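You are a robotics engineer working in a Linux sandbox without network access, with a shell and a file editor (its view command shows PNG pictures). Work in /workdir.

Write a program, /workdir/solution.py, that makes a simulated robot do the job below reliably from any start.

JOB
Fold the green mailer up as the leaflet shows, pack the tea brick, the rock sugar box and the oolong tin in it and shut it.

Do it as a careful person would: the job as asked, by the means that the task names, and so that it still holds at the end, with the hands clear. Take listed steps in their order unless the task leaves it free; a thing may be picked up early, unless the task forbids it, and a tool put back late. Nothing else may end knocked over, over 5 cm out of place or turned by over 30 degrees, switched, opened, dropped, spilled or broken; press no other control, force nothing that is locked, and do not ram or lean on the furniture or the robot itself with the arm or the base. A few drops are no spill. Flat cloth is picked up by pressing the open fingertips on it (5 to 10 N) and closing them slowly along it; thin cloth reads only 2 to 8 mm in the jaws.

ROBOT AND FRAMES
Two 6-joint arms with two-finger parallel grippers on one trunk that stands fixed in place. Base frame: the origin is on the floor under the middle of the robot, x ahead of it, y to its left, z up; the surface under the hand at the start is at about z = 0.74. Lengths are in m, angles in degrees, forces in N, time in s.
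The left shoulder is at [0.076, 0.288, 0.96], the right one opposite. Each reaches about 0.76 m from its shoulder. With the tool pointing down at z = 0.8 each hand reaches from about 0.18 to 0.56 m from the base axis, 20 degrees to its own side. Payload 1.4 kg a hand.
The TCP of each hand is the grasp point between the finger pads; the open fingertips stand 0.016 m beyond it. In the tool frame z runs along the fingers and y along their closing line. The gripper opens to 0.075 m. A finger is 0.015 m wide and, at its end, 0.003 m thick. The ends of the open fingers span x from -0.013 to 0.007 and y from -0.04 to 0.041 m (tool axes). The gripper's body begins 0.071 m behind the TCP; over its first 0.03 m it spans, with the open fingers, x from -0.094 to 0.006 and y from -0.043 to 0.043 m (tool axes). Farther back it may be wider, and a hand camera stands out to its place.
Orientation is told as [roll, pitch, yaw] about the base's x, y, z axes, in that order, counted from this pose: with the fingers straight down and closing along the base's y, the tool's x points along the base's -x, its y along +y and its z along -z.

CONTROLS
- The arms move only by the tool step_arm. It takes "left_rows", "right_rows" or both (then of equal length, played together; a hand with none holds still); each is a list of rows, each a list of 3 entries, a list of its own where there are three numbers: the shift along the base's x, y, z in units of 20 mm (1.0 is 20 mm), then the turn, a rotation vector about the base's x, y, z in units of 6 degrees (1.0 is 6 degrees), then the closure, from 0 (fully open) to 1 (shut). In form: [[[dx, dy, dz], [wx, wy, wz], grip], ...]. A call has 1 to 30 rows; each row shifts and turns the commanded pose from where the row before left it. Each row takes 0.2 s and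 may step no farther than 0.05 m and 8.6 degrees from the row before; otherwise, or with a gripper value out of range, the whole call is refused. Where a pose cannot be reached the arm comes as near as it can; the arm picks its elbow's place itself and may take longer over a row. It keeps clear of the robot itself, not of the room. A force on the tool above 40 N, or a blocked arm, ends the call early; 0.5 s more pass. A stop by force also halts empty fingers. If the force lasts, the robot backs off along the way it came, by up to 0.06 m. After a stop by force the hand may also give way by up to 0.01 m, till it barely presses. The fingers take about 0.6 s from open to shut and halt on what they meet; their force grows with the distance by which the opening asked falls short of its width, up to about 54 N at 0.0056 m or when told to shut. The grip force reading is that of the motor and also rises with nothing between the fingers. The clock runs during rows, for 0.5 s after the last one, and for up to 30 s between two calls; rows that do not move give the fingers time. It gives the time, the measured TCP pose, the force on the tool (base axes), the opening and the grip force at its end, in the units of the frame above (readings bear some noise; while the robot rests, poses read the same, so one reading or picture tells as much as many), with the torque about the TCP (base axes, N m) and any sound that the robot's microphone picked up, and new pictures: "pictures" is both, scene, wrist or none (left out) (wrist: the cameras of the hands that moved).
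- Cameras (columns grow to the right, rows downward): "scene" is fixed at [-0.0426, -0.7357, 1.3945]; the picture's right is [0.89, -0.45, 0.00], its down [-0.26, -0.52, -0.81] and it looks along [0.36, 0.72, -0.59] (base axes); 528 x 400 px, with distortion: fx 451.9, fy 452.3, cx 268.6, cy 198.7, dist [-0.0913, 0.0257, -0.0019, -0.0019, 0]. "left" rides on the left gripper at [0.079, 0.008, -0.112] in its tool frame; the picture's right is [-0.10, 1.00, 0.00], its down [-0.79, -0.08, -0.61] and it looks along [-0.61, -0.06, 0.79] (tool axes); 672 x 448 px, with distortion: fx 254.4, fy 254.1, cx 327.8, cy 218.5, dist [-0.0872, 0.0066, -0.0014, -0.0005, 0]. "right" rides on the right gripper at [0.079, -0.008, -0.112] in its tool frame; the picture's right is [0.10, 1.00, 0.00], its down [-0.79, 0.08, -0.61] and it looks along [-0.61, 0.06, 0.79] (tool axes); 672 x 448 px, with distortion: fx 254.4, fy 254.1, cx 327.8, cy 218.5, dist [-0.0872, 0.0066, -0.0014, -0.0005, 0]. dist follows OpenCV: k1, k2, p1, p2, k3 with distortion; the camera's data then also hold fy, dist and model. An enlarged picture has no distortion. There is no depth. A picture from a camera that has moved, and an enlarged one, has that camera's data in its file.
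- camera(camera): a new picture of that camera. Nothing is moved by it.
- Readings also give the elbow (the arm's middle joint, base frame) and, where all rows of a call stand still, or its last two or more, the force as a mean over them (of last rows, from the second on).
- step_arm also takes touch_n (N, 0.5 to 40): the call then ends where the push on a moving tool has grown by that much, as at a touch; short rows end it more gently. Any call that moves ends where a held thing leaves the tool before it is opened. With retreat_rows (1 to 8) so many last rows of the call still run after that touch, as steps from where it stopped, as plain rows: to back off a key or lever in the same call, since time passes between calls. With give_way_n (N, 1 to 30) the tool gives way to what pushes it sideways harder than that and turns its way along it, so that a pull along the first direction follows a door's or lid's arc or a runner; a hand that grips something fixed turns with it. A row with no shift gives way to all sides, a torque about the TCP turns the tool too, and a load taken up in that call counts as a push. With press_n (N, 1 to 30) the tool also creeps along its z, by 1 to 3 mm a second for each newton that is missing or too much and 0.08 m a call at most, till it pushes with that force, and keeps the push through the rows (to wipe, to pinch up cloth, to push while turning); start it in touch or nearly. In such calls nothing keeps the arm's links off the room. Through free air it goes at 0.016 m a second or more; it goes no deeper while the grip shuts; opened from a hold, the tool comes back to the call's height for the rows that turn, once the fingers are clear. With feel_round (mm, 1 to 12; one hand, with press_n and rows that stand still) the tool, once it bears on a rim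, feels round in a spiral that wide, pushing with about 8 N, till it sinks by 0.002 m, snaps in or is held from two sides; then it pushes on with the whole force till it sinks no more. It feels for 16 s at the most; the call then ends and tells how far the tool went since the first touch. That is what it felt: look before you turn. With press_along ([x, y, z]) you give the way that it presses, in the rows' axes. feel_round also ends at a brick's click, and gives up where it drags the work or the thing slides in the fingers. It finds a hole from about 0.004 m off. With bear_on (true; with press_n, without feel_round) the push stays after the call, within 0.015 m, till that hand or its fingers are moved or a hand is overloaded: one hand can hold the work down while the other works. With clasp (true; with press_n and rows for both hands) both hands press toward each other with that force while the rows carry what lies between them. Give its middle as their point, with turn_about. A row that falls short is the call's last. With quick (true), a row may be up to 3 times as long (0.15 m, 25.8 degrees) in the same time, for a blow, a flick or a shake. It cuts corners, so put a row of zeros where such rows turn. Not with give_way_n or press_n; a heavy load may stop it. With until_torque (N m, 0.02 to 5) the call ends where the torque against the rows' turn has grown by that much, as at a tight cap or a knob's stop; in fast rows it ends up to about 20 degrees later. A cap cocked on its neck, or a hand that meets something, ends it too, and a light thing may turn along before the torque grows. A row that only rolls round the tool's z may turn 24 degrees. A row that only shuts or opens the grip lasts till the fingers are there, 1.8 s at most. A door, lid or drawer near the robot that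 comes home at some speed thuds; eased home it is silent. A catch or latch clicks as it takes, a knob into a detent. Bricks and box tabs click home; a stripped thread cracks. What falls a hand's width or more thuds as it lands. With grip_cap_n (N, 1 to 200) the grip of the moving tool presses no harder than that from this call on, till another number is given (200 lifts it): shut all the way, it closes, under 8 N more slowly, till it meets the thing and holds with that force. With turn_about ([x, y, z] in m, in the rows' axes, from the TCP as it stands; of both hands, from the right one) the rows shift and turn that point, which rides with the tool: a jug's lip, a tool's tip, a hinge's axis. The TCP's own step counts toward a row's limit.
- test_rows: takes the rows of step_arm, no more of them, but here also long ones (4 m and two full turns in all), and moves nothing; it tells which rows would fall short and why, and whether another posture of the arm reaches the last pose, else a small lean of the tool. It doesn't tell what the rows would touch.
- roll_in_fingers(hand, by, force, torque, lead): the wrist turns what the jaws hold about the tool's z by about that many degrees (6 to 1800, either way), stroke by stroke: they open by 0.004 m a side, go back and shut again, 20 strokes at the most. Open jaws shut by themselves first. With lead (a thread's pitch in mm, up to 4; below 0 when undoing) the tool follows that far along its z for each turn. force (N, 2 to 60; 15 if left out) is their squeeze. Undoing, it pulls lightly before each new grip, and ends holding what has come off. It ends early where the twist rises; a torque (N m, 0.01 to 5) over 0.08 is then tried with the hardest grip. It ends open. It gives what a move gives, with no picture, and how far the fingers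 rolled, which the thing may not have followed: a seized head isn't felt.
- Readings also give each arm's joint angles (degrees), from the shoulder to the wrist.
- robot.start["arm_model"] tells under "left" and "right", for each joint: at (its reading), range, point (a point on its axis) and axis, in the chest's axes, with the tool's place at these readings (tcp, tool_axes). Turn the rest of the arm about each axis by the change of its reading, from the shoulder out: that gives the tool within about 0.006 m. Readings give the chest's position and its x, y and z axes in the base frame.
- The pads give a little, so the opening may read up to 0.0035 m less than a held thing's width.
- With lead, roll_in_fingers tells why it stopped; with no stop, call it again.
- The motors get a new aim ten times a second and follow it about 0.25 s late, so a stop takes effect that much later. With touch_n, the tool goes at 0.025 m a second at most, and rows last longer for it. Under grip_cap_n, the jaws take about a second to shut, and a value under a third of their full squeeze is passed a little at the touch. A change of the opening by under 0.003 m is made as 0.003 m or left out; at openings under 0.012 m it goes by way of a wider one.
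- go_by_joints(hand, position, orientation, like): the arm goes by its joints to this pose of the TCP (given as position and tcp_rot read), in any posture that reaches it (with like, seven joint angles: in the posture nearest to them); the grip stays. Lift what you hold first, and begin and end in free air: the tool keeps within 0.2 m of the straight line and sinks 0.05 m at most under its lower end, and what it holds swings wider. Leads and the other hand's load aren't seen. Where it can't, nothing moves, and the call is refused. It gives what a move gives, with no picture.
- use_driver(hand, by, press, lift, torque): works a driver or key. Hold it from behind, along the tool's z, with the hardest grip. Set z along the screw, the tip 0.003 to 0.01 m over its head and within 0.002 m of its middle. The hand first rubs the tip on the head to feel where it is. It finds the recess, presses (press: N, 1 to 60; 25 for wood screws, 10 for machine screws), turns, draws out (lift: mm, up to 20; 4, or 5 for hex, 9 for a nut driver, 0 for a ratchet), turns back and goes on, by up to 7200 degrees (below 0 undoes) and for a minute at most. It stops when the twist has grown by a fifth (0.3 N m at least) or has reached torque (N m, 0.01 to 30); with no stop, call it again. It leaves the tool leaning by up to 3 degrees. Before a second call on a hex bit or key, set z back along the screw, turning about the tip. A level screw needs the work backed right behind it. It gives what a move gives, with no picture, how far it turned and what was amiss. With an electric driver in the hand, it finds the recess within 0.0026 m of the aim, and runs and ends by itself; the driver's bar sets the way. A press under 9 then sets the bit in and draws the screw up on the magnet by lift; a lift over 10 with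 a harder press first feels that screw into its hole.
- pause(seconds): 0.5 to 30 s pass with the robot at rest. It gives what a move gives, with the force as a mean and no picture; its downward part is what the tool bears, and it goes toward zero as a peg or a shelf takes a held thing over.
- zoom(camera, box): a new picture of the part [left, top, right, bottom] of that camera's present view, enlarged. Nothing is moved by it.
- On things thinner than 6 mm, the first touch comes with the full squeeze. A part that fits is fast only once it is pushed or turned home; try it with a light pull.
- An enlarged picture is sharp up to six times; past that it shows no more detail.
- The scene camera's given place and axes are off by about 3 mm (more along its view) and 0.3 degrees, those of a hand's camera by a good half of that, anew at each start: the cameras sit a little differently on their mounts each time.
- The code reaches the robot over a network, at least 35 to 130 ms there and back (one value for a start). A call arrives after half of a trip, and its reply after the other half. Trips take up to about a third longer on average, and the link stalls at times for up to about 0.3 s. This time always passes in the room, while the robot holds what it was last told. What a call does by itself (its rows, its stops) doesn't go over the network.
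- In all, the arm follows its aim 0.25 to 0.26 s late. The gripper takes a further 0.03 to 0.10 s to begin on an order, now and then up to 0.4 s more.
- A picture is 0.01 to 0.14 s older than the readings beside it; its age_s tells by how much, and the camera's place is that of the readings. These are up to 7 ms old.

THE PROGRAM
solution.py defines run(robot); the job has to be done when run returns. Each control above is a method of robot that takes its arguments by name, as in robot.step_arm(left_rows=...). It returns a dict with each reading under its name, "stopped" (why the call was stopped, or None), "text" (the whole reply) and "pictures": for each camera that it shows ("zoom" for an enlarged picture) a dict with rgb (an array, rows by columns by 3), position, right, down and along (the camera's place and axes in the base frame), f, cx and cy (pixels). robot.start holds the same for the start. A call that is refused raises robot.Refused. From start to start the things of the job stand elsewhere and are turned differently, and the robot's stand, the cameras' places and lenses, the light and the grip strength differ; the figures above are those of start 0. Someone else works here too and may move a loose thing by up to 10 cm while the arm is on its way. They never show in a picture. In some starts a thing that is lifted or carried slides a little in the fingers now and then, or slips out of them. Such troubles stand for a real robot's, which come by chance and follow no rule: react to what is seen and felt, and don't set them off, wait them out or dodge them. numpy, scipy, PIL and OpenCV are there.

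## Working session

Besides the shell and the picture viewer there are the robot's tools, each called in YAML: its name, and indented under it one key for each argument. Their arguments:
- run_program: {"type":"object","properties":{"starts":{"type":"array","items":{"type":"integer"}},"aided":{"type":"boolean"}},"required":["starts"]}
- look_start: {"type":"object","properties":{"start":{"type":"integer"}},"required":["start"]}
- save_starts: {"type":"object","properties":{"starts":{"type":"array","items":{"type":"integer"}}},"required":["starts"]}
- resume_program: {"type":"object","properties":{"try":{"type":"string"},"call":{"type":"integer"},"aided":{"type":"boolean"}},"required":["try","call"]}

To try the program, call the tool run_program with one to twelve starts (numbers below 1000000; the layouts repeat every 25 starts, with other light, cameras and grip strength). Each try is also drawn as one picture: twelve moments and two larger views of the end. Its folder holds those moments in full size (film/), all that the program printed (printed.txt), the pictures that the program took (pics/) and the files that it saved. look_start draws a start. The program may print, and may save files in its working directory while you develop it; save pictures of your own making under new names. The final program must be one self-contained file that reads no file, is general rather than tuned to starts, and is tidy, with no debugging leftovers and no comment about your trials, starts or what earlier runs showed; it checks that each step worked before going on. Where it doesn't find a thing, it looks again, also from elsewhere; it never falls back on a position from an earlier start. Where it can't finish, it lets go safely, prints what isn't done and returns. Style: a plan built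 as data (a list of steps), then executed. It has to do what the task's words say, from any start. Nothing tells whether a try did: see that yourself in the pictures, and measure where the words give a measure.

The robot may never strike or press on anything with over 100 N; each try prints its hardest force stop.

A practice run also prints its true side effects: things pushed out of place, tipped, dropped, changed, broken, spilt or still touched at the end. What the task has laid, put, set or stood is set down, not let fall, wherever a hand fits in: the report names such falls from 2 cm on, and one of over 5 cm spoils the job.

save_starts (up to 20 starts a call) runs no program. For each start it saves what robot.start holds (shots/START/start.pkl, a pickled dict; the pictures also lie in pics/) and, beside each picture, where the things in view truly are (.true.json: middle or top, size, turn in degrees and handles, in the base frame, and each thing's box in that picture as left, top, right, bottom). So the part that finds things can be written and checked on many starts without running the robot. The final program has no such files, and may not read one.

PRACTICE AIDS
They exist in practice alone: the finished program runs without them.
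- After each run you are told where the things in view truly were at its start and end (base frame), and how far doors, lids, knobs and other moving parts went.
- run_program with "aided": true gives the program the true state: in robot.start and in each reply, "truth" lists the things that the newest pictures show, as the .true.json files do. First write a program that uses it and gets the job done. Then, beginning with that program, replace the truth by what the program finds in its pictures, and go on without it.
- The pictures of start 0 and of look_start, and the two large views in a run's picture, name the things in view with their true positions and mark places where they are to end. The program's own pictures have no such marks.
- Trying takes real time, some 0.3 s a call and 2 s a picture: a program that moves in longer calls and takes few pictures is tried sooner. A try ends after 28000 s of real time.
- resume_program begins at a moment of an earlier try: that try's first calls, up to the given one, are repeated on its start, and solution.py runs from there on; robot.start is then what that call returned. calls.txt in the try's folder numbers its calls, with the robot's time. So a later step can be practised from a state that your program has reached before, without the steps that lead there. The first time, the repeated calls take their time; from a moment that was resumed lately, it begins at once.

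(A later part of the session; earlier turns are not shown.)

```bash
cd /workdir; cat src/e_job.py src/e_things.py src/f_lay.py
```

```text
# ---------------------------------------------------------------- what is known of the work

class Job:
    def __init__(self, robot):
        self.rig = Rig(robot)
        self.mailer = Mailer(pose([440, 0, TABLE]))
        self.rounds = []
        self.places, self.last_places = {}, {}

    def believe(self, mailer):
        self.mailer = mailer
        self.rig.obstacles = self.things()

    def things(self, without=None):
        """Points all over the mailer and the items."""
        return np.vstack([self.mailer.cloud()] + [apply(self.places[item.name], body(item) * [share, share, 1])
                                                  for item in ITEMS if item.name in self.places and item is not without
                                                  for share in (1, 0.7, 0.35)])

    def put(self, item, place):
        """Note where the item lies; None if that isn't known."""
        self.places.pop(item.name, None)
        if place is not None:
            self.places[item.name] = self.last_places[item.name] = place
        self.believe(self.mailer)

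    def notice(self, view, items=ITEMS):
        """Note the places of those items that the view shows, and give them."""
        spots = {item: spot_item(item, view, self.mailer) for item in items}
        for item, spot in spots.items():
            if spot:
                self.put(item, spot.place)
        return [item for item in items if spots[item]]

    def look(self, unsure=None, shift=4, states=({},)):
        """Bring the model up to date.

        unsure gives the range of each crease that has been worked on, states the ways in which it may have been left.
        """
        views = [self.rig.view(hand) for hand in self.rig.hands] + [self.rig.view()]
        fit = max((track_mailer(self.mailer.folded(state), views, unsure or {}, shift) for state in states), key=merit)
        if fit.support < 40 or fit.misfit > 0.5:
            raise Trouble("the mailer isn't seen as expected")
        self.believe(fit.mailer)
        return fit

    def let_go(self):
        """Stop pushing, open jaws that hold something, and draw the hands back."""
        rig = self.rig
        rig.refresh(rig.left)
        for hand in rig.hands:
            hand.restart(hand.way.grip)
        rig.move({hand: hand.way._replace(grip=closure(hand.opening + 16) if hand.opening > 0.4 else hand.way.grip)
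                  for hand in rig.hands}, rest=3, may_stop=True)
        for hand in rig.hands:
            ways = [pose([0, 0, up]) @ hand.aim @ pose([0, 0, -back]) for back, up in ((55, 15), (0, 55), (25, 0))]
            if hand.aim[2, 3] < TABLE + 200:
                rig.move({hand: next((way for way in ways if hand.room(way) > 1), hand.aim)}, pace=15, may_stop=True)

    def stand_back(self, *hands, grip=None):
        """Take these hands up to their own sides, from where they overlook the work."""
        for hand in hands or self.rig.hands:
            post = looking_at(np.array([400, 70 * hand.side, TABLE]), tool(-40 * hand.side), 420)
            if grip is not None or max(gap(hand.aim, post)) > 1:
                self.rig.travel(hand, post, grip)


def find_blank(job, attempt):
    rig = job.rig
    for hand in rig.hands[::-1]:
        target = np.array([430 + 50 * attempt, 60 * hand.side, TABLE])
        rig.travel(hand, looking_at(target, tool(-20 * hand.side, -12), 440), OPEN)
    doubt = (3, 0.5) if job.rounds else (20, 5)
    views = [rig.view()] + [rig.view(hand, doubt) for hand in rig.hands]
    fit = search_mailer(Mailer(pose([440, 0, TABLE])), views, 240, 180)
    if fit.support < 200 or fit.misfit > 0.5:
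        raise Trouble("the flat mailer isn't to be seen")
    job.believe(fit.mailer)


def gauge_arms(job, attempt, postures):
    """Look at the flat blank in many postures: its known outline shows how far the joints' readings are off."""
    rig, sightings = job.rig, []
    if attempt:
        find_blank(job, 0)
    middle = apply(job.mailer.pose, [0, 60, 0])
    for hand in rig.hands:
        job.stand_back(rig.other(hand))
        for roll, pitch, yaw, distance, ahead in postures:
            axes = tool(-roll * hand.side, pitch, yaw * hand.side)
            choices = [looking_at(middle + [ahead - back, aside * hand.side, 0], axes, distance)
                       for back in (0, 50, 100, 150) for aside in (0, 60, 120)]
            for tip in choices:
                if hand.room(tip) > 6 and hand.points(tip)[:, 0].max() < 620:
                    rig.travel(hand, tip)
                    sightings.append(sight_blank(rig, hand, job.mailer, (4, 1) if job.rounds else (20, 5)))
                    break
    sightings = [s for s in sightings if s]
    if min(sum(s.hand == name for s in sightings) for name in HANDS) < 0.6 * len(postures):
        raise Trouble("the blank was lost from sight")
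    rounds = job.rounds + [(job.mailer.pose, sightings)]
    arms, blanks, misfit = solve_arms(rounds)
    if misfit > 4:
        raise Trouble("the blank moved while it was looked at")
    job.rounds = rounds
    for hand in rig.hands:
        goal = hand.goal - hand.offset
        hand.offset, hand.mount = arms[hand.name]
        hand.goal = goal + hand.offset
        hand.way = hand.way._replace(tip=pose(-hand.trim) @ hand.tip_at(hand.goal))
    job.believe(Mailer(blanks[-1]))


# ---------------------------------------------------------------- handling the items

ITEM_GRIP = 9
HOVER = pose([0, 0, 75])
REACH_LIMIT = np.array([645, 570])     # the leaflet and the wall stand beyond
# points of the table, and the yaw of the hand that looks at them
LOOKOUTS = [(x, y * side, yaw) for x, y, yaw in ((420, 370, 90), (420, 230, 90), (330, 380, 0), (540, 380, 0), (420, 490, 90),
                                                 (540, 110, 0), (300, 110, 0)) for side in (-1, 1)]
Hold = namedtuple("Hold", "merit hand width pick drop goal load")


def overlook(job, point, yaw=0):
    """A view of this point of the table from as nearly above as can be, from the hand on its side."""
    rig = job.rig
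    hand = rig.left if point[1] > 40 else rig.right
    job.stand_back(rig.other(hand))
    for pitch, distance in product((8, 0, -15, -30, -45, -60), (320, 390)):
        tip = looking_at(np.array([*point[:2], TABLE]), tool(0, pitch, -yaw * hand.side), distance)
        inside = (hand.points(tip, FULL_OPEN)[:, :2] < REACH_LIMIT).all()
        if inside and hand.room(tip) > 6 and hand.margin(tip, FULL_OPEN, rig.obstacles) > 12:
            rig.travel(hand, tip, OPEN)
            break
    return rig.view(hand)


def find_item(job, item):
    """Look for the item where it was last, then from ever farther places."""
    targets = LOOKOUTS + [(*job.mailer.pose[:2, 3], 0)]
    if item.name in job.last_places:
        last = job.last_places[item.name][:2, 3]
        targets = [(*last, 0)] + sorted(targets, key=lambda target: np.linalg.norm(target[:2] - last))
    job.put(item, None)
    for *point, yaw in targets:
        if item in job.notice(overlook(job, point, yaw), [other for other in ITEMS if other.name not in job.places]):
            return
    raise Trouble(f"the {item.name} isn't to be seen")


def holds(item):
    """Fingertip poses on the item, from the middle of its foot, each with the width between the jaws and a cost.

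    The item may be set down on one edge, so that the hand leans away from a wall.
    """
    for yaw, lean in product((0, 90, 180, 270), (0, -15, -31, -42, 14)):
        width, axes = item.size[1 - yaw % 180 // 90], rz(yaw) @ tool(0, lean)
        tips = [(pose([0, 0, width / 2 * abs(sin(tilt))], turn(tilt * rz(yaw)[:, 0])), abs(tilt) / 3) for tilt in (0, -7, 7, -13, 13)]
        if width < FULL_OPEN - 8:
            yield pose(axes @ [3, 0, 7] + [0, 0, 12 + 4 * abs(sin(lean))], axes), tips, width, abs(lean + 8) / 12 + width / 4


def choose_hold(job, item, goals):
    """The best way for one hand to take the item from its place to one of the goals, the earlier the better."""
    things, place, best = job.things(without=item), job.places[item.name], Hold(-np.inf, *[None] * 6)
    things = things[things[:, 2] > TABLE + 2 * CARD]
    at_place, *at_goals = [things[np.linalg.norm(things - where[:3, 3], axis=1) < 260] for where in [place] + goals]

    def ease(hand, tip, opening, near):
        room = min(hand.room(tip), hand.room(HOVER @ tip))
        if room < 5:
            return -np.inf
        beyond = (hand.points(tip)[:, :2] - np.maximum(REACH_LIMIT, tip[:2, 3] + 45)).max()
        free = min(8 - beyond / 2, *(hand.margin(pose([0, 0, z]) @ tip, opening, near) for z in (0, 40)))
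        return min(room - 20, 0) / 3 + 2 * min(free - 8, 0) if free > -2 else -np.inf

    for hand, (hold, tilts, width, cost) in product(job.rig.hands, holds(item)):
        picks = [place @ pose(R=rz(yaw)) @ hold for yaw in range(0, 360, max(item.symmetry, 30))]
        picks = [(ease(hand, pick, min(width + 22, FULL_OPEN), at_place), pick) for pick in picks if pick[1, 3] * hand.side > -120]
        pick_ease, pick = max(picks, key=lambda choice: choice[0], default=(-np.inf, None))
        for (k, goal), (tilt, tilt_cost) in product(enumerate(goals), tilts):
            value = pick_ease - cost - tilt_cost - k / 2
            if value > best.merit and goal[1, 3] * hand.side > -90:
                value += ease(hand, goal @ tilt @ hold, width + 6, at_goals[k])
                if value > best.merit:
                    best = Hold(value, hand, width, pick, goal @ tilt @ hold, goal, apply(inverse(hold), body(item)))
    return best if best.hand else None


def hover_over(job, item, goals):
    """Bring a hand over the item, and aim anew till its camera shows the item where it was expected."""
    rig = job.rig
    for _ in range(5):
        if item.name not in job.places:
            find_item(job, item)
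        hold, expected = choose_hold(job, item, goals), job.places[item.name]
        if not hold:
            return None
        job.stand_back(rig.other(hold.hand))
        rig.travel(hold.hand, HOVER @ hold.pick, OPEN)
        rig.settle(hold.hand)
        if item not in job.notice(rig.view(hold.hand), [item]):
            job.put(item, None)
            continue
        seen = job.places[item.name]
        twist = wrap(heading(seen[:, 0]) - heading(expected[:, 0]), item.symmetry) * (item.symmetry == 180)
        shift = (seen - expected)[:3, 3]
        tell('hover %s %.1f' % (shift, twist))
        if np.linalg.norm(shift) < 9 and abs(twist) < 8:
            return hold._replace(pick=pose(shift) @ about(expected[:3, 3], rz(twist)) @ hold.pick)
    raise Trouble(f"the {item.name} doesn't stay in sight")


def pick_up(job, item, hold):
    rig, hand = job.rig, hold.hand
    rig.move({hand: Way(pose([0, 0, 24]) @ hold.pick, grip=closure(hold.width + 22))}, pace=25, rest=1)
    rig.settle(hand)
    rig.move({hand: hold.pick}, pace=8, rest=1)
    if (hand.tip - hand.aim)[2, 3] < 6:
        rig.set_grip(hand, SHUT, ITEM_GRIP)
    job.put(item, None)
    tell('gripped %.1f of %.0f %s' % (hand.opening, hold.width, (hand.tip - hand.aim)[:3, 3]))
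    if not -6 < hand.opening - hold.width < 5:
        release(job, hold)
        raise Trouble(f"the {item.name} isn't in the jaws")


def release(job, hold):
    rig, hand = job.rig, hold.hand
    rig.move({hand: [hand.aim, Way(hand.aim, grip=closure(max(hand.opening, hold.width) + 6))]}, rest=3, may_stop=True)
    rig.move({hand: HOVER @ hand.aim}, pace=20, may_stop=True)


def lower(job, hand, tip):
    """Take the load down till something bears it."""
    job.rig.settle(hand)
    job.rig.move({hand: pose([0, 0, 24]) @ tip}, pace=15, rest=1)
    job.rig.settle(hand)
    job.rig.move({hand: [tip, Way(tip, (0, 0, -3))]}, pace=7, rest=2)
    tell('down %s' % (hand.tip - hand.aim)[:3, 3])
    if (hand.tip - hand.aim)[2, 3] < -7:
        raise Trouble("nothing bears the load")


def carry(job, item, hold, slide=(0, 0, 0)):
    """Take the item low over the table to its goal, and slide it on from there."""
    rig, hand = job.rig, hold.hand

    def above(tip):
        return pose([0, 0, 78 if is_within(job.mailer, tip[:3, 3]) else 30]) @ tip

    pick_up(job, item, hold)
    try:
        rig.move({hand: above(hold.pick)}, pace=12)
        beside = pose([-25, hand.side * (HALF_LENGTH + 85) + (job.mailer.pose - hold.drop)[1, 3], 30]) @ hold.drop
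        if is_within(job.mailer, hold.goal[:3, 3]) and (hold.pick - beside)[1, 3] * hand.side > 40:
            rig.travel(hand, beside, load=hold.load)
        rig.travel(hand, above(hold.drop), load=hold.load)
        lower(job, hand, hold.drop)
        rig.move({hand: [hold.drop, pose(slide) @ hold.drop]}, pace=4, rest=1)
    except Trouble:
        if abs(rig.refresh(hand).opening - hold.width) < 6:
            rig.travel(hand, above(hold.pick), load=hold.load)
            lower(job, hand, hold.pick)
            release(job, hold)
        raise
    release(job, hold)
    job.put(item, pose(slide) @ hold.goal)


# ---------------------------------------------------------------- making room

def is_in_the_way(job, point):
    """Whether a thing there would meet the blank on its way to the work spot, or the hands at their work."""
    shift = WORK_SPOT - apply(job.mailer.pose, BLANK_MIDDLE)
    card = job.mailer.cloud()
    swept = min(np.linalg.norm(card + share * shift - point, axis=1).min() for share in np.linspace(0, 1, 6))
    return swept < 60 or np.linalg.norm(point - WORK_SPOT - [10, 0, 0]) < 335


def park(job, item):
    """Set the item down out of the way, on its side of the table, lying as it will in the box if that can be."""
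    here = job.places[item.name][:3, 3]
    others = [place[:3, 3] for name, place in job.places.items() if name != item.name]
    points = [np.array([x, y * np.sign(here[1]), TABLE]) for x in (390, 425, 460, 495, 530, 565) for y in (375, 410, 445)]
    points = [point for point in points if not is_in_the_way(job, point * [1, 0.95, 1])
              and all(np.linalg.norm(point - other) > 92 for other in others)]
    points.sort(key=lambda point: abs(point[1]) + abs(point[0] - 400) / 3)
    hold = hover_over(job, item, [pose(point, rz(yaw)) for yaw in (0, 45, 135, 90) for point in points[:3]])
    if not hold:
        raise Trouble(f"the {item.name} can't be set aside")
    carry(job, item, hold)


def make_room(job, attempt):
    job.notice(job.rig.view())
    for item in ITEMS:
        if item.name not in job.places:
            find_item(job, item)
    for item in sorted(ITEMS, key=lambda item: -abs(job.places[item.name][1, 3])):
        if is_in_the_way(job, job.places[item.name][:3, 3]):
            park(job, item)

# ---------------------------------------------------------------- laying the blank out

WORK_SPOT = np.array([405, 0, TABLE])
BLANK_MIDDLE = np.array([0, 46, 0])


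def fingertip(point, hand, height=0):
    """The shut fingertips upright over this point of the table, leaning away from the other hand."""
    choices = [pose([*point[:2], TABLE + height], tool(-roll * hand.side, pitch))
               for roll in (14, 24) for pitch in (-10, -20, -30)]
    return next((tip for tip in choices if hand.room(tip) > 10), choices[-1])


def drag(job, touches, goal):
    """Press the fingertips on these points of the flat blank and take it to the goal pose."""
    rig, start = job.rig, job.mailer.level()
    places = [blend(start @ pose(BLANK_MIDDLE), goal @ pose(BLANK_MIDDLE), s) @ pose(-BLANK_MIDDLE) for s in np.linspace(0, 1, 7)]
    paths = {}
    for hand, point in touches.items():
        spots = apply(inverse(start), point)
        spots = np.array([apply(place, spots) for place in places])
        axes = min((fingertip(spot, hand)[:3, :3] for spot in spots), key=lambda R: abs(R[2, 2]))
        pulls = np.gradient(spots, axis=0)
        pulls *= 3 / (np.linalg.norm(pulls, axis=1)[:, None] + 1)
        paths[hand] = [Way(pose(spot + [0, 0, 1], axes), pull + [0, 0, -9]) for spot, pull in zip(spots, pulls)]
        rig.travel(hand, pose([0, 0, 22]) @ paths[hand][0].tip, SHUT)
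    rig.move({hand: [ways[0].tip, Way(ways[0].tip, (0, 0, -9))] for hand, ways in paths.items()}, pace=10, rest=1)
    rig.move(paths, pace=14, rest=1)
    rig.move({hand: [Way(hand.aim, (0, 0, -4)), hand.aim, pose([0, 0, 40]) @ hand.aim] for hand in paths})
    job.mailer.pose = goal


def lay_blank(job, attempt):
    """Bring the blank to the work spot, with its front and back walls to the two hands."""
    rig = job.rig
    for _ in range(7):
        job.stand_back()
        job.look(shift=20)
        now = job.mailer.level()
        middle, twist = apply(now, BLANK_MIDDLE), -wrap(job.mailer.yaw, 180)
        if abs(twist) < 3 and np.linalg.norm((now[:3, 3] - WORK_SPOT) / [8, 20, 1]) < 1:
            return
        target = WORK_SPOT + (rz(job.mailer.yaw + twist) @ BLANK_MIDDLE if abs(twist) < 55 else 0)
        shift = target - middle
        if np.linalg.norm(shift) > 75:
            point = middle + 45 * shift / np.linalg.norm(shift)
            drag(job, {rig.left if (middle + target)[1] > 0 else rig.right: point}, pose(shift) @ now)
        else:
            twist = np.clip(twist, -55, 55)
            touches = {hand: middle + rz(-twist / 2) @ [0, 85 * hand.side, 0] for hand in rig.hands}
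            drag(job, touches, pose(shift) @ about(middle, rz(twist)) @ now)
    raise Trouble("the blank doesn't come to lie straight")
```

```bash
cd /workdir; cat src/g_walls.py src/h_sides.py
```

```text
# ---------------------------------------------------------------- front and back wall

class Crease:
    """Axes at a crease of the base that runs away from the robot: x along it, y across it to the base's middle, z up.

    hand is the one outside the crease, helper the other. They are mirrored as needed, so a roll above 0
    always leans the gripper to the outside.
    """

    def __init__(self, job, panel):
        level = job.mailer.level()
        self.origin = apply(level, [*PANELS[INDEX[panel]].hinge, 0])
        inward = (level[:3, 3] - self.origin) / np.linalg.norm(level[:3, 3] - self.origin)
        self.mirror = np.sign(inward[1])
        self.axes = np.array([np.cross(inward, [0, 0, self.mirror]), inward, [0, 0, 1]]).T
        self.hand = job.rig.right if self.mirror > 0 else job.rig.left
        self.helper = job.rig.other(self.hand)

    def way(self, point, roll, pitch=-12, yaw=0, push=(0, 0, 0), grip=None, finger=0):
        """With finger, the point is that of a fingertip this far inward from the middle of the jaws."""
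        R = self.axes @ tool(roll, pitch, yaw) @ np.diag([1, self.mirror, 1])
        touch = finger * self.mirror
        return Way(pose(self.origin + self.axes @ point - touch * R[:, 1], R), self.axes @ push, grip, touch)

    def local(self, point):
        return (point - self.origin) @ self.axes

    def angle_at(self, hand):
        """How far a panel is folded that leans on this hand's fingertips."""
        _, y, z = self.local(hand.tip[:3, 3])
        return heading([-y, z - CARD / 2]) + np.degrees(FINGERTIP / np.hypot(y, z))


FINGERTIP = 3.5
ALONG = -40


def on_panel(angle, radius, x=ALONG):
    """Where fingertips touch the outer face of a panel that is folded by this angle."""
    return np.array([x, -radius * cos(angle) - FINGERTIP * sin(angle), CARD / 2 + radius * sin(angle) - FINGERTIP * cos(angle)])


def inward(angle):
    return np.array([0, sin(angle), cos(angle)])


def crease_moment(angle, rest):
    """About what a long crease resists with, in N mm."""
    return np.clip(6.5 * (angle - rest), 0, 170 + angle)


def hold_down(rig, hand, way, force):
    """Press the shut fingertips on the card."""
    rig.travel(hand, pose([0, 0, 20]) @ way.tip, SHUT)
    rig.move({hand: [way.tip, Way(way.tip, (0, 0, -force))]}, pace=10, rest=1)


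def let_up(rig, hand, height=40):
    rig.move({hand: [hand.aim, hand.aim @ pose([0, 0, -height])]})


def pinch_front(job, attempt):
    """Pinch the flat front wall between its edge and the base, and tip the gripper over to start the crease."""
    rig = job.rig
    for tip_over in (28, 42, 42, 42):
        crease = Crease(job, "front")
        hand = crease.hand
        job.stand_back(crease.helper)

        def jaw(z, roll, press=0):
            return crease.way([ALONG, 11.5, z], roll, push=[0, 0, -press], finger=FULL_OPEN / 2)

        upright = 4 if job.mailer["front"] < 5 else 0
        rig.travel(hand, jaw(22, upright).tip, OPEN)
        rig.settle(hand)
        rig.move({hand: [jaw(1, upright), jaw(1, upright, 22)]}, pace=8, rest=1)
        rig.set_grip(hand, SHUT, cap=15)
        stop = rig.move({hand: [jaw(1, -roll, 22) for roll in span(0, tip_over, 4)]}, rest=1, may_stop=True)
        if not stop:
            rig.move({hand: [jaw(1, -15, 22), jaw(1, -15, 3)]}, may_stop=True)
        rig.set_grip(hand, OPEN)
        rig.move({hand: pose([0, 0, 50]) @ hand.aim})
        rig.travel(hand, crease.way([ALONG, -120, 60], 50).tip, SHUT)
        job.look({"front": (0, 35)}, shift=6)
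        if job.mailer["front"] > 17:
            return
    raise Trouble("the front wall doesn't come up")


def tilt_base(job, attempt):
    """Hold the back wall down and raise the whole base by the front wall: that starts the back crease."""
    rig, front, back = job.rig, Crease(job, "front"), Crease(job, "back")
    hand, depth = front.hand, 2 * HALF_WIDTH
    hold_down(rig, back.hand, back.way([ALONG + 20, -16, 1], 38), 14)
    lean = job.mailer["front"] + 5
    rig.travel(hand, front.way([ALONG, -85, 20], 55).tip, SHUT)
    rig.move({hand: front.way([ALONG, -68, 4], 55)}, pace=10)
    rig.settle(hand)
    touch = on_panel(lean, 36) - [0, depth, 0]

    def raised(angle, force):
        return front.way(rx(-angle) @ touch + [0, depth, 0], np.interp(angle, [30, 100], [55, 35]), push=force * inward(angle + 8))

    rig.move({hand: [front.way([ALONG, touch[1] + depth, 4], 55), raised(0, 0)]}, pace=8)
    rig.move({hand: [raised(angle, min(angle / 7, 2)) for angle in span(0, 100, 6)]}, pace=20, rest=1)
    rig.move({hand: [raised(angle, 0) for angle in span(100, 35, 8)] + [front.way([ALONG, -70, 90], 55)]}, pace=25)

    def lowered(angle):
        return back.way(rx(angle) @ [ALONG + 20, 52, 3], np.interp(angle, [0, 70], [22, 38]))

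    rig.move({back.hand: [back.hand.aim, back.way([ALONG + 20, -8, 30], 38)]})
    rig.move({back.hand: [lowered(angle) for angle in span(75, 0, 8)]}, pace=10, rest=2)
    rig.move({back.hand: back.way([ALONG + 20, 70, 90], 22)})
    job.mailer["back"] = 50
    job.believe(job.mailer)
    job.stand_back()
    job.look({"front": (10, 45), "back": (25, 70)}, shift=15)


# where the helper holds the base (from the crease; its roll, pitch and force), and how far out the hand comes in from
WALL_WORK = {"back": (90, -44, -12, 15, 165), "front": (64, 0, 0, 18, 60)}


def press_over(job, wall, peak):
    """Push the wall over to about this angle and let it spring back. Gives the angle that it reached."""
    rig, crease, rest, radius = job.rig, Crease(job, wall), job.mailer[wall], 43
    hand, helper = crease.hand, crease.helper
    inside, roll, pitch, weight, outside = WALL_WORK[wall]
    holder = crease.way([ALONG + 20, inside, 1], roll, pitch)

    def pushed(angles, extra=0, share=1):
        forces = [share * (crease_moment(angle, rest) / radius + extra) * inward(angle) for angle in angles]
        return {hand: [crease.way(on_panel(angle, radius), np.interp(angle, [75, 150], [55, 40]),
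                                  np.interp(angle, [75, 150], [-18, -28]), push=force)
                       for angle, force in zip(angles, forces)],
                helper: [Way(holder.tip, crease.axes @ [0, -0.6 * force[1], -weight]) for force in forces]}

    start = pushed([rest - 13])[hand][0]
    job.stand_back(hand)
    hold_down(rig, helper, holder, weight)
    rig.travel(hand, pose(crease.axes @ [0, -outside, 12]) @ start.tip, SHUT)
    rig.move({hand: [pose(crease.axes @ [0, -30, 0]) @ start.tip, start]}, pace=18)
    rig.move(pushed(span(rest - 13, peak, 7)), rest=2)
    extra = 0
    for _ in range(3):
        short = peak - crease.angle_at(hand)
        tell('at %.0f extra %.1f' % (peak - short, extra))
        if short < 3:
            break
        extra += min(0.25 * short, 3)
        rig.move(pushed([peak], extra), rest=2)
    reached = crease.angle_at(hand)
    rig.move(pushed(span(peak, 62, 9), share=0.4))
    rig.move({hand: pose(crease.axes @ [0, -90, 15]) @ hand.aim, helper: holder})
    rig.move({helper: pose([0, 0, 70]) @ holder.tip})
    job.mailer[wall] = max(rest, 0.6 * reached - 10)
    job.believe(job.mailer)
    return reached


def stand_wall(job, attempt, wall, peak, least):
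    """Over-fold the wall so far that it springs back to nearly upright."""
    for _ in range(3):
        if job.mailer[wall] > least:
            return
        reached = press_over(job, wall, peak)
        job.stand_back()
        job.look({wall: (60, 100), f"left {wall} ear": (-50, 0), f"right {wall} ear": (-50, 0)}, shift=8)
        peak = min(reached + (least + 6 - job.mailer[wall]) / 0.6, 170)
    raise Trouble(f"the {wall} wall doesn't stay up")


# ---------------------------------------------------------------- ears and side walls

FACING = pose([430, 0, TABLE], rz(-90))
CARD_GRIP = 25


def front_wall_grip(mailer, x, heel, lean):
    """Jaws over the top of the front wall at x, their heel toward this end of it and raised by lean."""
    frame = mailer.frames()[INDEX["front"]]
    along, down = -heel * frame[:3, 0], frame[:3, 1]
    return pose(apply(frame, [x, -94, CARD / 2]), np.array([along, np.cross(down, along), down]).T @ ry(-lean))


def has_card(hand):
    return 0.4 < hand.opening < 7


def take_front_wall(job, hand, tip):
    rig, up = job.rig, -job.mailer.frames()[INDEX["front"]][:3, 1]
    rig.travel(hand, pose(48 * up) @ tip, closure(32))
    rig.settle(hand)
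    rig.move({hand: tip}, pace=15)
    rig.set_grip(hand, SHUT, CARD_GRIP)
    if not has_card(hand):
        raise Trouble("the front wall isn't in the jaws")


def leave_front_wall(job, hand):
    job.rig.set_grip(hand, closure(26))
    job.rig.move({hand: pose([0, 0, 55]) @ hand.aim}, may_stop=True)


def face_robot(job, attempt):
    """Turn and shift the box by its front wall, taking a new hold where the wrist can't turn on."""
    rig = job.rig
    for _ in range(5):
        now = job.mailer.level()
        distance, angle = gap(now, FACING)
        if distance < 12 and angle < 4:
            return
        motions = [blend(now, FACING, share) @ inverse(now) for share in np.linspace(0, 1, 13)]
        choices = []
        for hand, heel, lean in product(rig.hands, (1, -1), (10, 30)):
            tip = front_wall_grip(job.mailer, -26 * heel, heel, lean)
            rooms = np.minimum.accumulate([min(hand.room(m @ tip), hand.room(pose([0, 0, 55]) @ m @ tip)) for m in motions])
            if tip[1, 3] * hand.side > -45:
                choices.append(((rooms > 4).sum(), rooms[0], hand, tip))
        count, _, hand, tip = max(choices, key=lambda choice: choice[:2])
        if count < 2:
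            raise Trouble("neither hand reaches the front wall")
        job.stand_back(rig.other(hand))
        take_front_wall(job, hand, tip)
        rig.move({hand: [pose([0, 0, 1]) @ motion @ tip for motion in motions[:count]]}, pace=15, rest=1, may_stop=True)
        leave_front_wall(job, hand)
        job.mailer.pose = motions[count - 1] @ job.mailer.pose
        job.believe(job.mailer)
        job.stand_back()
        job.look({"front": (65, 100)}, shift=12)
    raise Trouble("the box doesn't come to face the robot")


def hold_base(job, crease, inside, roll):
    """The helper holds the base down, this far from the crease."""
    holder = crease.way([-12, inside, 1], -roll, -24)
    job.stand_back(crease.hand)
    hold_down(job.rig, crease.helper, holder, 18)


def leave_base(job, crease):
    helper = crease.helper
    job.rig.move({helper: [helper.aim, pose([-10, 0, 70]) @ helper.aim]})


def fold_ear(job, attempt, side, end):
    """Push the ear round, well past square, so that it springs back to lie along the side."""
    rig, name, peak = job.rig, f"{side} {end} ear", 150
    for _ in range(3):
        rest = job.mailer[name]
        if rest > 74:
            return
        crease, trial = Crease(job, f"{side} wall"), copy.deepcopy(job.mailer)
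        hand = crease.hand

        def pushed(angle, share=1, radius=42):
            trial[name] = angle
            frame = trial.frames()[INDEX[name]]
            point = apply(frame, [-(96 + radius) * SIDE[side], 88 if end == "back" else -88, -5])
            force = share * 0.28 * crease_moment(angle, rest) / 42 * frame[:3, 2]
            pitch = np.interp(angle, [40, 150], [-10, -22]) if end == "back" else 0
            return crease.way(crease.local(point), 48, pitch, 90, push=force @ crease.axes)

        hold_base(job, crease, 108, 15)
        rig.travel(hand, pushed(rest - 12, radius=85).tip, SHUT)
        rig.settle(hand)
        rig.move({hand: [pushed(rest - 16, radius=62)] + [pushed(angle) for angle in span(rest - 18, peak, 9)]}, pace=14, rest=2)
        tell('peak')
        rig.move({hand: [pushed(angle, 0.4) for angle in span(peak, 70, 12)]}, pace=20)
        rig.move({hand: hand.aim @ pose([0, 0, -60])})
        leave_base(job, crease)
        job.mailer[name] = 0.6 * peak - 10
        job.believe(job.mailer)
        job.stand_back()
        job.look({name: (rest - 10, 105), end: (60, 100)})
        peak = min(peak + (84 - job.mailer[name]) / 0.6, 185)
    raise Trouble(f"the {name} doesn't stay in")


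def behind_wing(job, side, angle, out=116):
    """Fingertips behind this wing of the lid, with the back wall at this angle."""
    crease, trial = Crease(job, f"{side} wall"), copy.deepcopy(job.mailer)
    trial["back"] = angle
    return crease.way(crease.local(apply(trial.frames()[INDEX["lid"]], [-out * SIDE[side], 185, -4])), 62, 0, 90)


CHAIN_ALONG = -30


def chain(side):
    return [f"{side} {name}" for name in ("wall", "top", "inner")]


def is_rolled(mailer, side):
    return mailer[f"{side} wall"] > 80 and sum(mailer[name] for name in chain(side)) > 245


def on_chain(total):
    """Where a fingertip touches the inner wall when the side's three creases are folded by this much in all."""
    def along(angle):
        return np.array([0, -cos(angle), sin(angle)])

    outer, slope = min(0.75 * total, 90), max(total, 52)
    edge = [CHAIN_ALONG, 0, CARD / 2] + 58.6 * along(outer) + 6.4 * along((outer + total) / 2) + 61.3 * along(total)
    return edge - 22 * along(slope) - 2.5 * inward(slope)


def chain_force(total):
    """Past level, friction lets the fingertip push straight down; the jaws do the rest between them."""
    outer = min(0.75 * total, 90)
    force = 0.6 * max(crease_moment(outer, 0) / 100, crease_moment((total - outer) / 2, 0) / 38)
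    return force * inward(min(total, 180)) * np.interp(total, [215, 245], [1, 0])


def seat_tabs(rig, crease):
    """Squeeze the doubled wall low down, then lean the jaws inward: that draws the tabs down into their slots."""
    hand, clicks = crease.hand, rig.clicks

    def astride(opening, height, roll=0, press=0):
        return crease.way([CHAIN_ALONG, opening / 2 - 1 + 1.2 * roll, height], roll, -15, push=(0, 0, -press),
                          grip=closure(opening) if opening > 9 else SHUT)

    rig.move({hand: astride(38, 6, press=6)}, pace=6, rest=2)
    for squeeze, hold in ((30, 14), (45, 18), (55, 22)):
        rig.move({hand: astride(9, 6)}, pace=3, rest=3, grip_cap_n=squeeze)
        tell('shut %.1f' % hand.opening)
        if hand.opening < 12:
            rig.move({hand: hand.way}, rest=1, grip_cap_n=hold)
            rig.move({hand: [astride(9, 3, -roll, 13) for roll in span(0, 20, 3)]}, rest=2, may_stop=True)
            tell('rolled %.1f %s' % (hand.opening, crease.local(hand.tip[:3, 3])))
        rig.move({hand: [hand.way._replace(grip=closure(30)), astride(30, 3, -8, 6), astride(30, 6)]}, pace=4, rest=1)
        if rig.clicks > clicks:
            return True
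    return False


def roll_side(job, attempt, side):
    """Raise the outer wall and roll the inner wall over the ears, till its tabs click home."""
    rig, crease = job.rig, Crease(job, f"{side} wall")
    hand, helper = crease.hand, crease.helper

    def rolled(total, opening=0):
        return crease.way(on_chain(total), np.interp(total, [60, 125, 190], [48, 22, 0]), -15, push=chain_force(total),
                          grip=closure(opening), finger=opening / 2)

    def straddled(start, end):
        return [rolled(total, on_chain(total)[1] + np.interp(total, [125, 205, 225], [30, 24, 3])) for total in span(start, end, 6)]

    if is_rolled(job.mailer, side):
        return
    first = 12 if job.mailer[f"{side} wall"] < 22 else 45
    rig.travel(hand, crease.way([CHAIN_ALONG, -150, 30 if first == 12 else 50], 48, -15).tip, SHUT)
    hold = front_wall_grip(job.mailer, 26 * SIDE[side], -SIDE[side], 40)
    take_front_wall(job, helper, hold)
    job.mailer["front"] = 89
    held = front_wall_grip(job.mailer, 26 * SIDE[side], -SIDE[side], 40)
    under = rolled(first).tip
    if first == 12:
        rig.move({helper: Way(pose([0, 0, 42]) @ hold, (0, 0, 0.5))}, pace=15)
    rig.move({hand: [pose(crease.axes @ [0, -25, 2]) @ under, under]}, pace=12, rest=1)
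    tell('under')
    rig.move({helper: [hold, Way(held, (0, 0, -12))]}, pace=10, rest=1)
    rig.move({hand: [rolled(total) for total in span(first, 125, 7)] + [rolled(125, opening) for opening in span(0, 54, 9)]
              + straddled(125, 180)}, pace=16)
    tell('180')
    rig.move({helper: held})
    leave_front_wall(job, helper)
    start = max(job.mailer["back"] - 24, 48)
    rig.travel(helper, behind_wing(job, helper.name, start, 160).tip, SHUT)
    rig.move({helper: [behind_wing(job, helper.name, angle) for angle in span(start, 93, 8)]}, pace=16, rest=1)
    job.mailer["back"] = 90
    rig.move({hand: straddled(180, 205)}, pace=16, rest=2)
    tell('205 %.1f %s' % (hand.opening, (hand.tip - hand.aim)[:3, 3]))
    rig.move({hand: straddled(205, 230)}, pace=8, rest=1)
    tell('230 %.1f' % hand.opening)
    rig.move({helper: [behind_wing(job, helper.name, 80), behind_wing(job, helper.name, 80, 170)]})
    seated = seat_tabs(rig, crease)
    rig.move({hand: pose([0, 0, 75]) @ hand.aim})
    tell('up')
    job.believe(job.mailer.folded(dict.fromkeys(chain(side), 90)))
    job.stand_back()
    if not seated:
        raise Trouble("the tabs didn't click home")
    job.look({"front": (65, 100), "back": (55, 100)}, shift=12)


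def press_side(job, attempt, side):
    """Press on the inner corner of the side wall's ridge, so that its tabs sit deep."""
    rig, crease = job.rig, Crease(job, f"{side} wall")
    hand, ridge = crease.hand, crease.way([-10, 6, 62], -6, -10, 90).tip
    rig.travel(hand, pose([0, 0, 15]) @ ridge, closure(40))
    rig.settle(hand)
    rig.move({hand: [ridge, Way(ridge, (0, 0, -18))]}, pace=6, rest=2)
    tell('ridge %s' % (hand.tip - hand.aim)[:3, 3])
    let_up(rig, hand)
    job.stand_back(hand)
```

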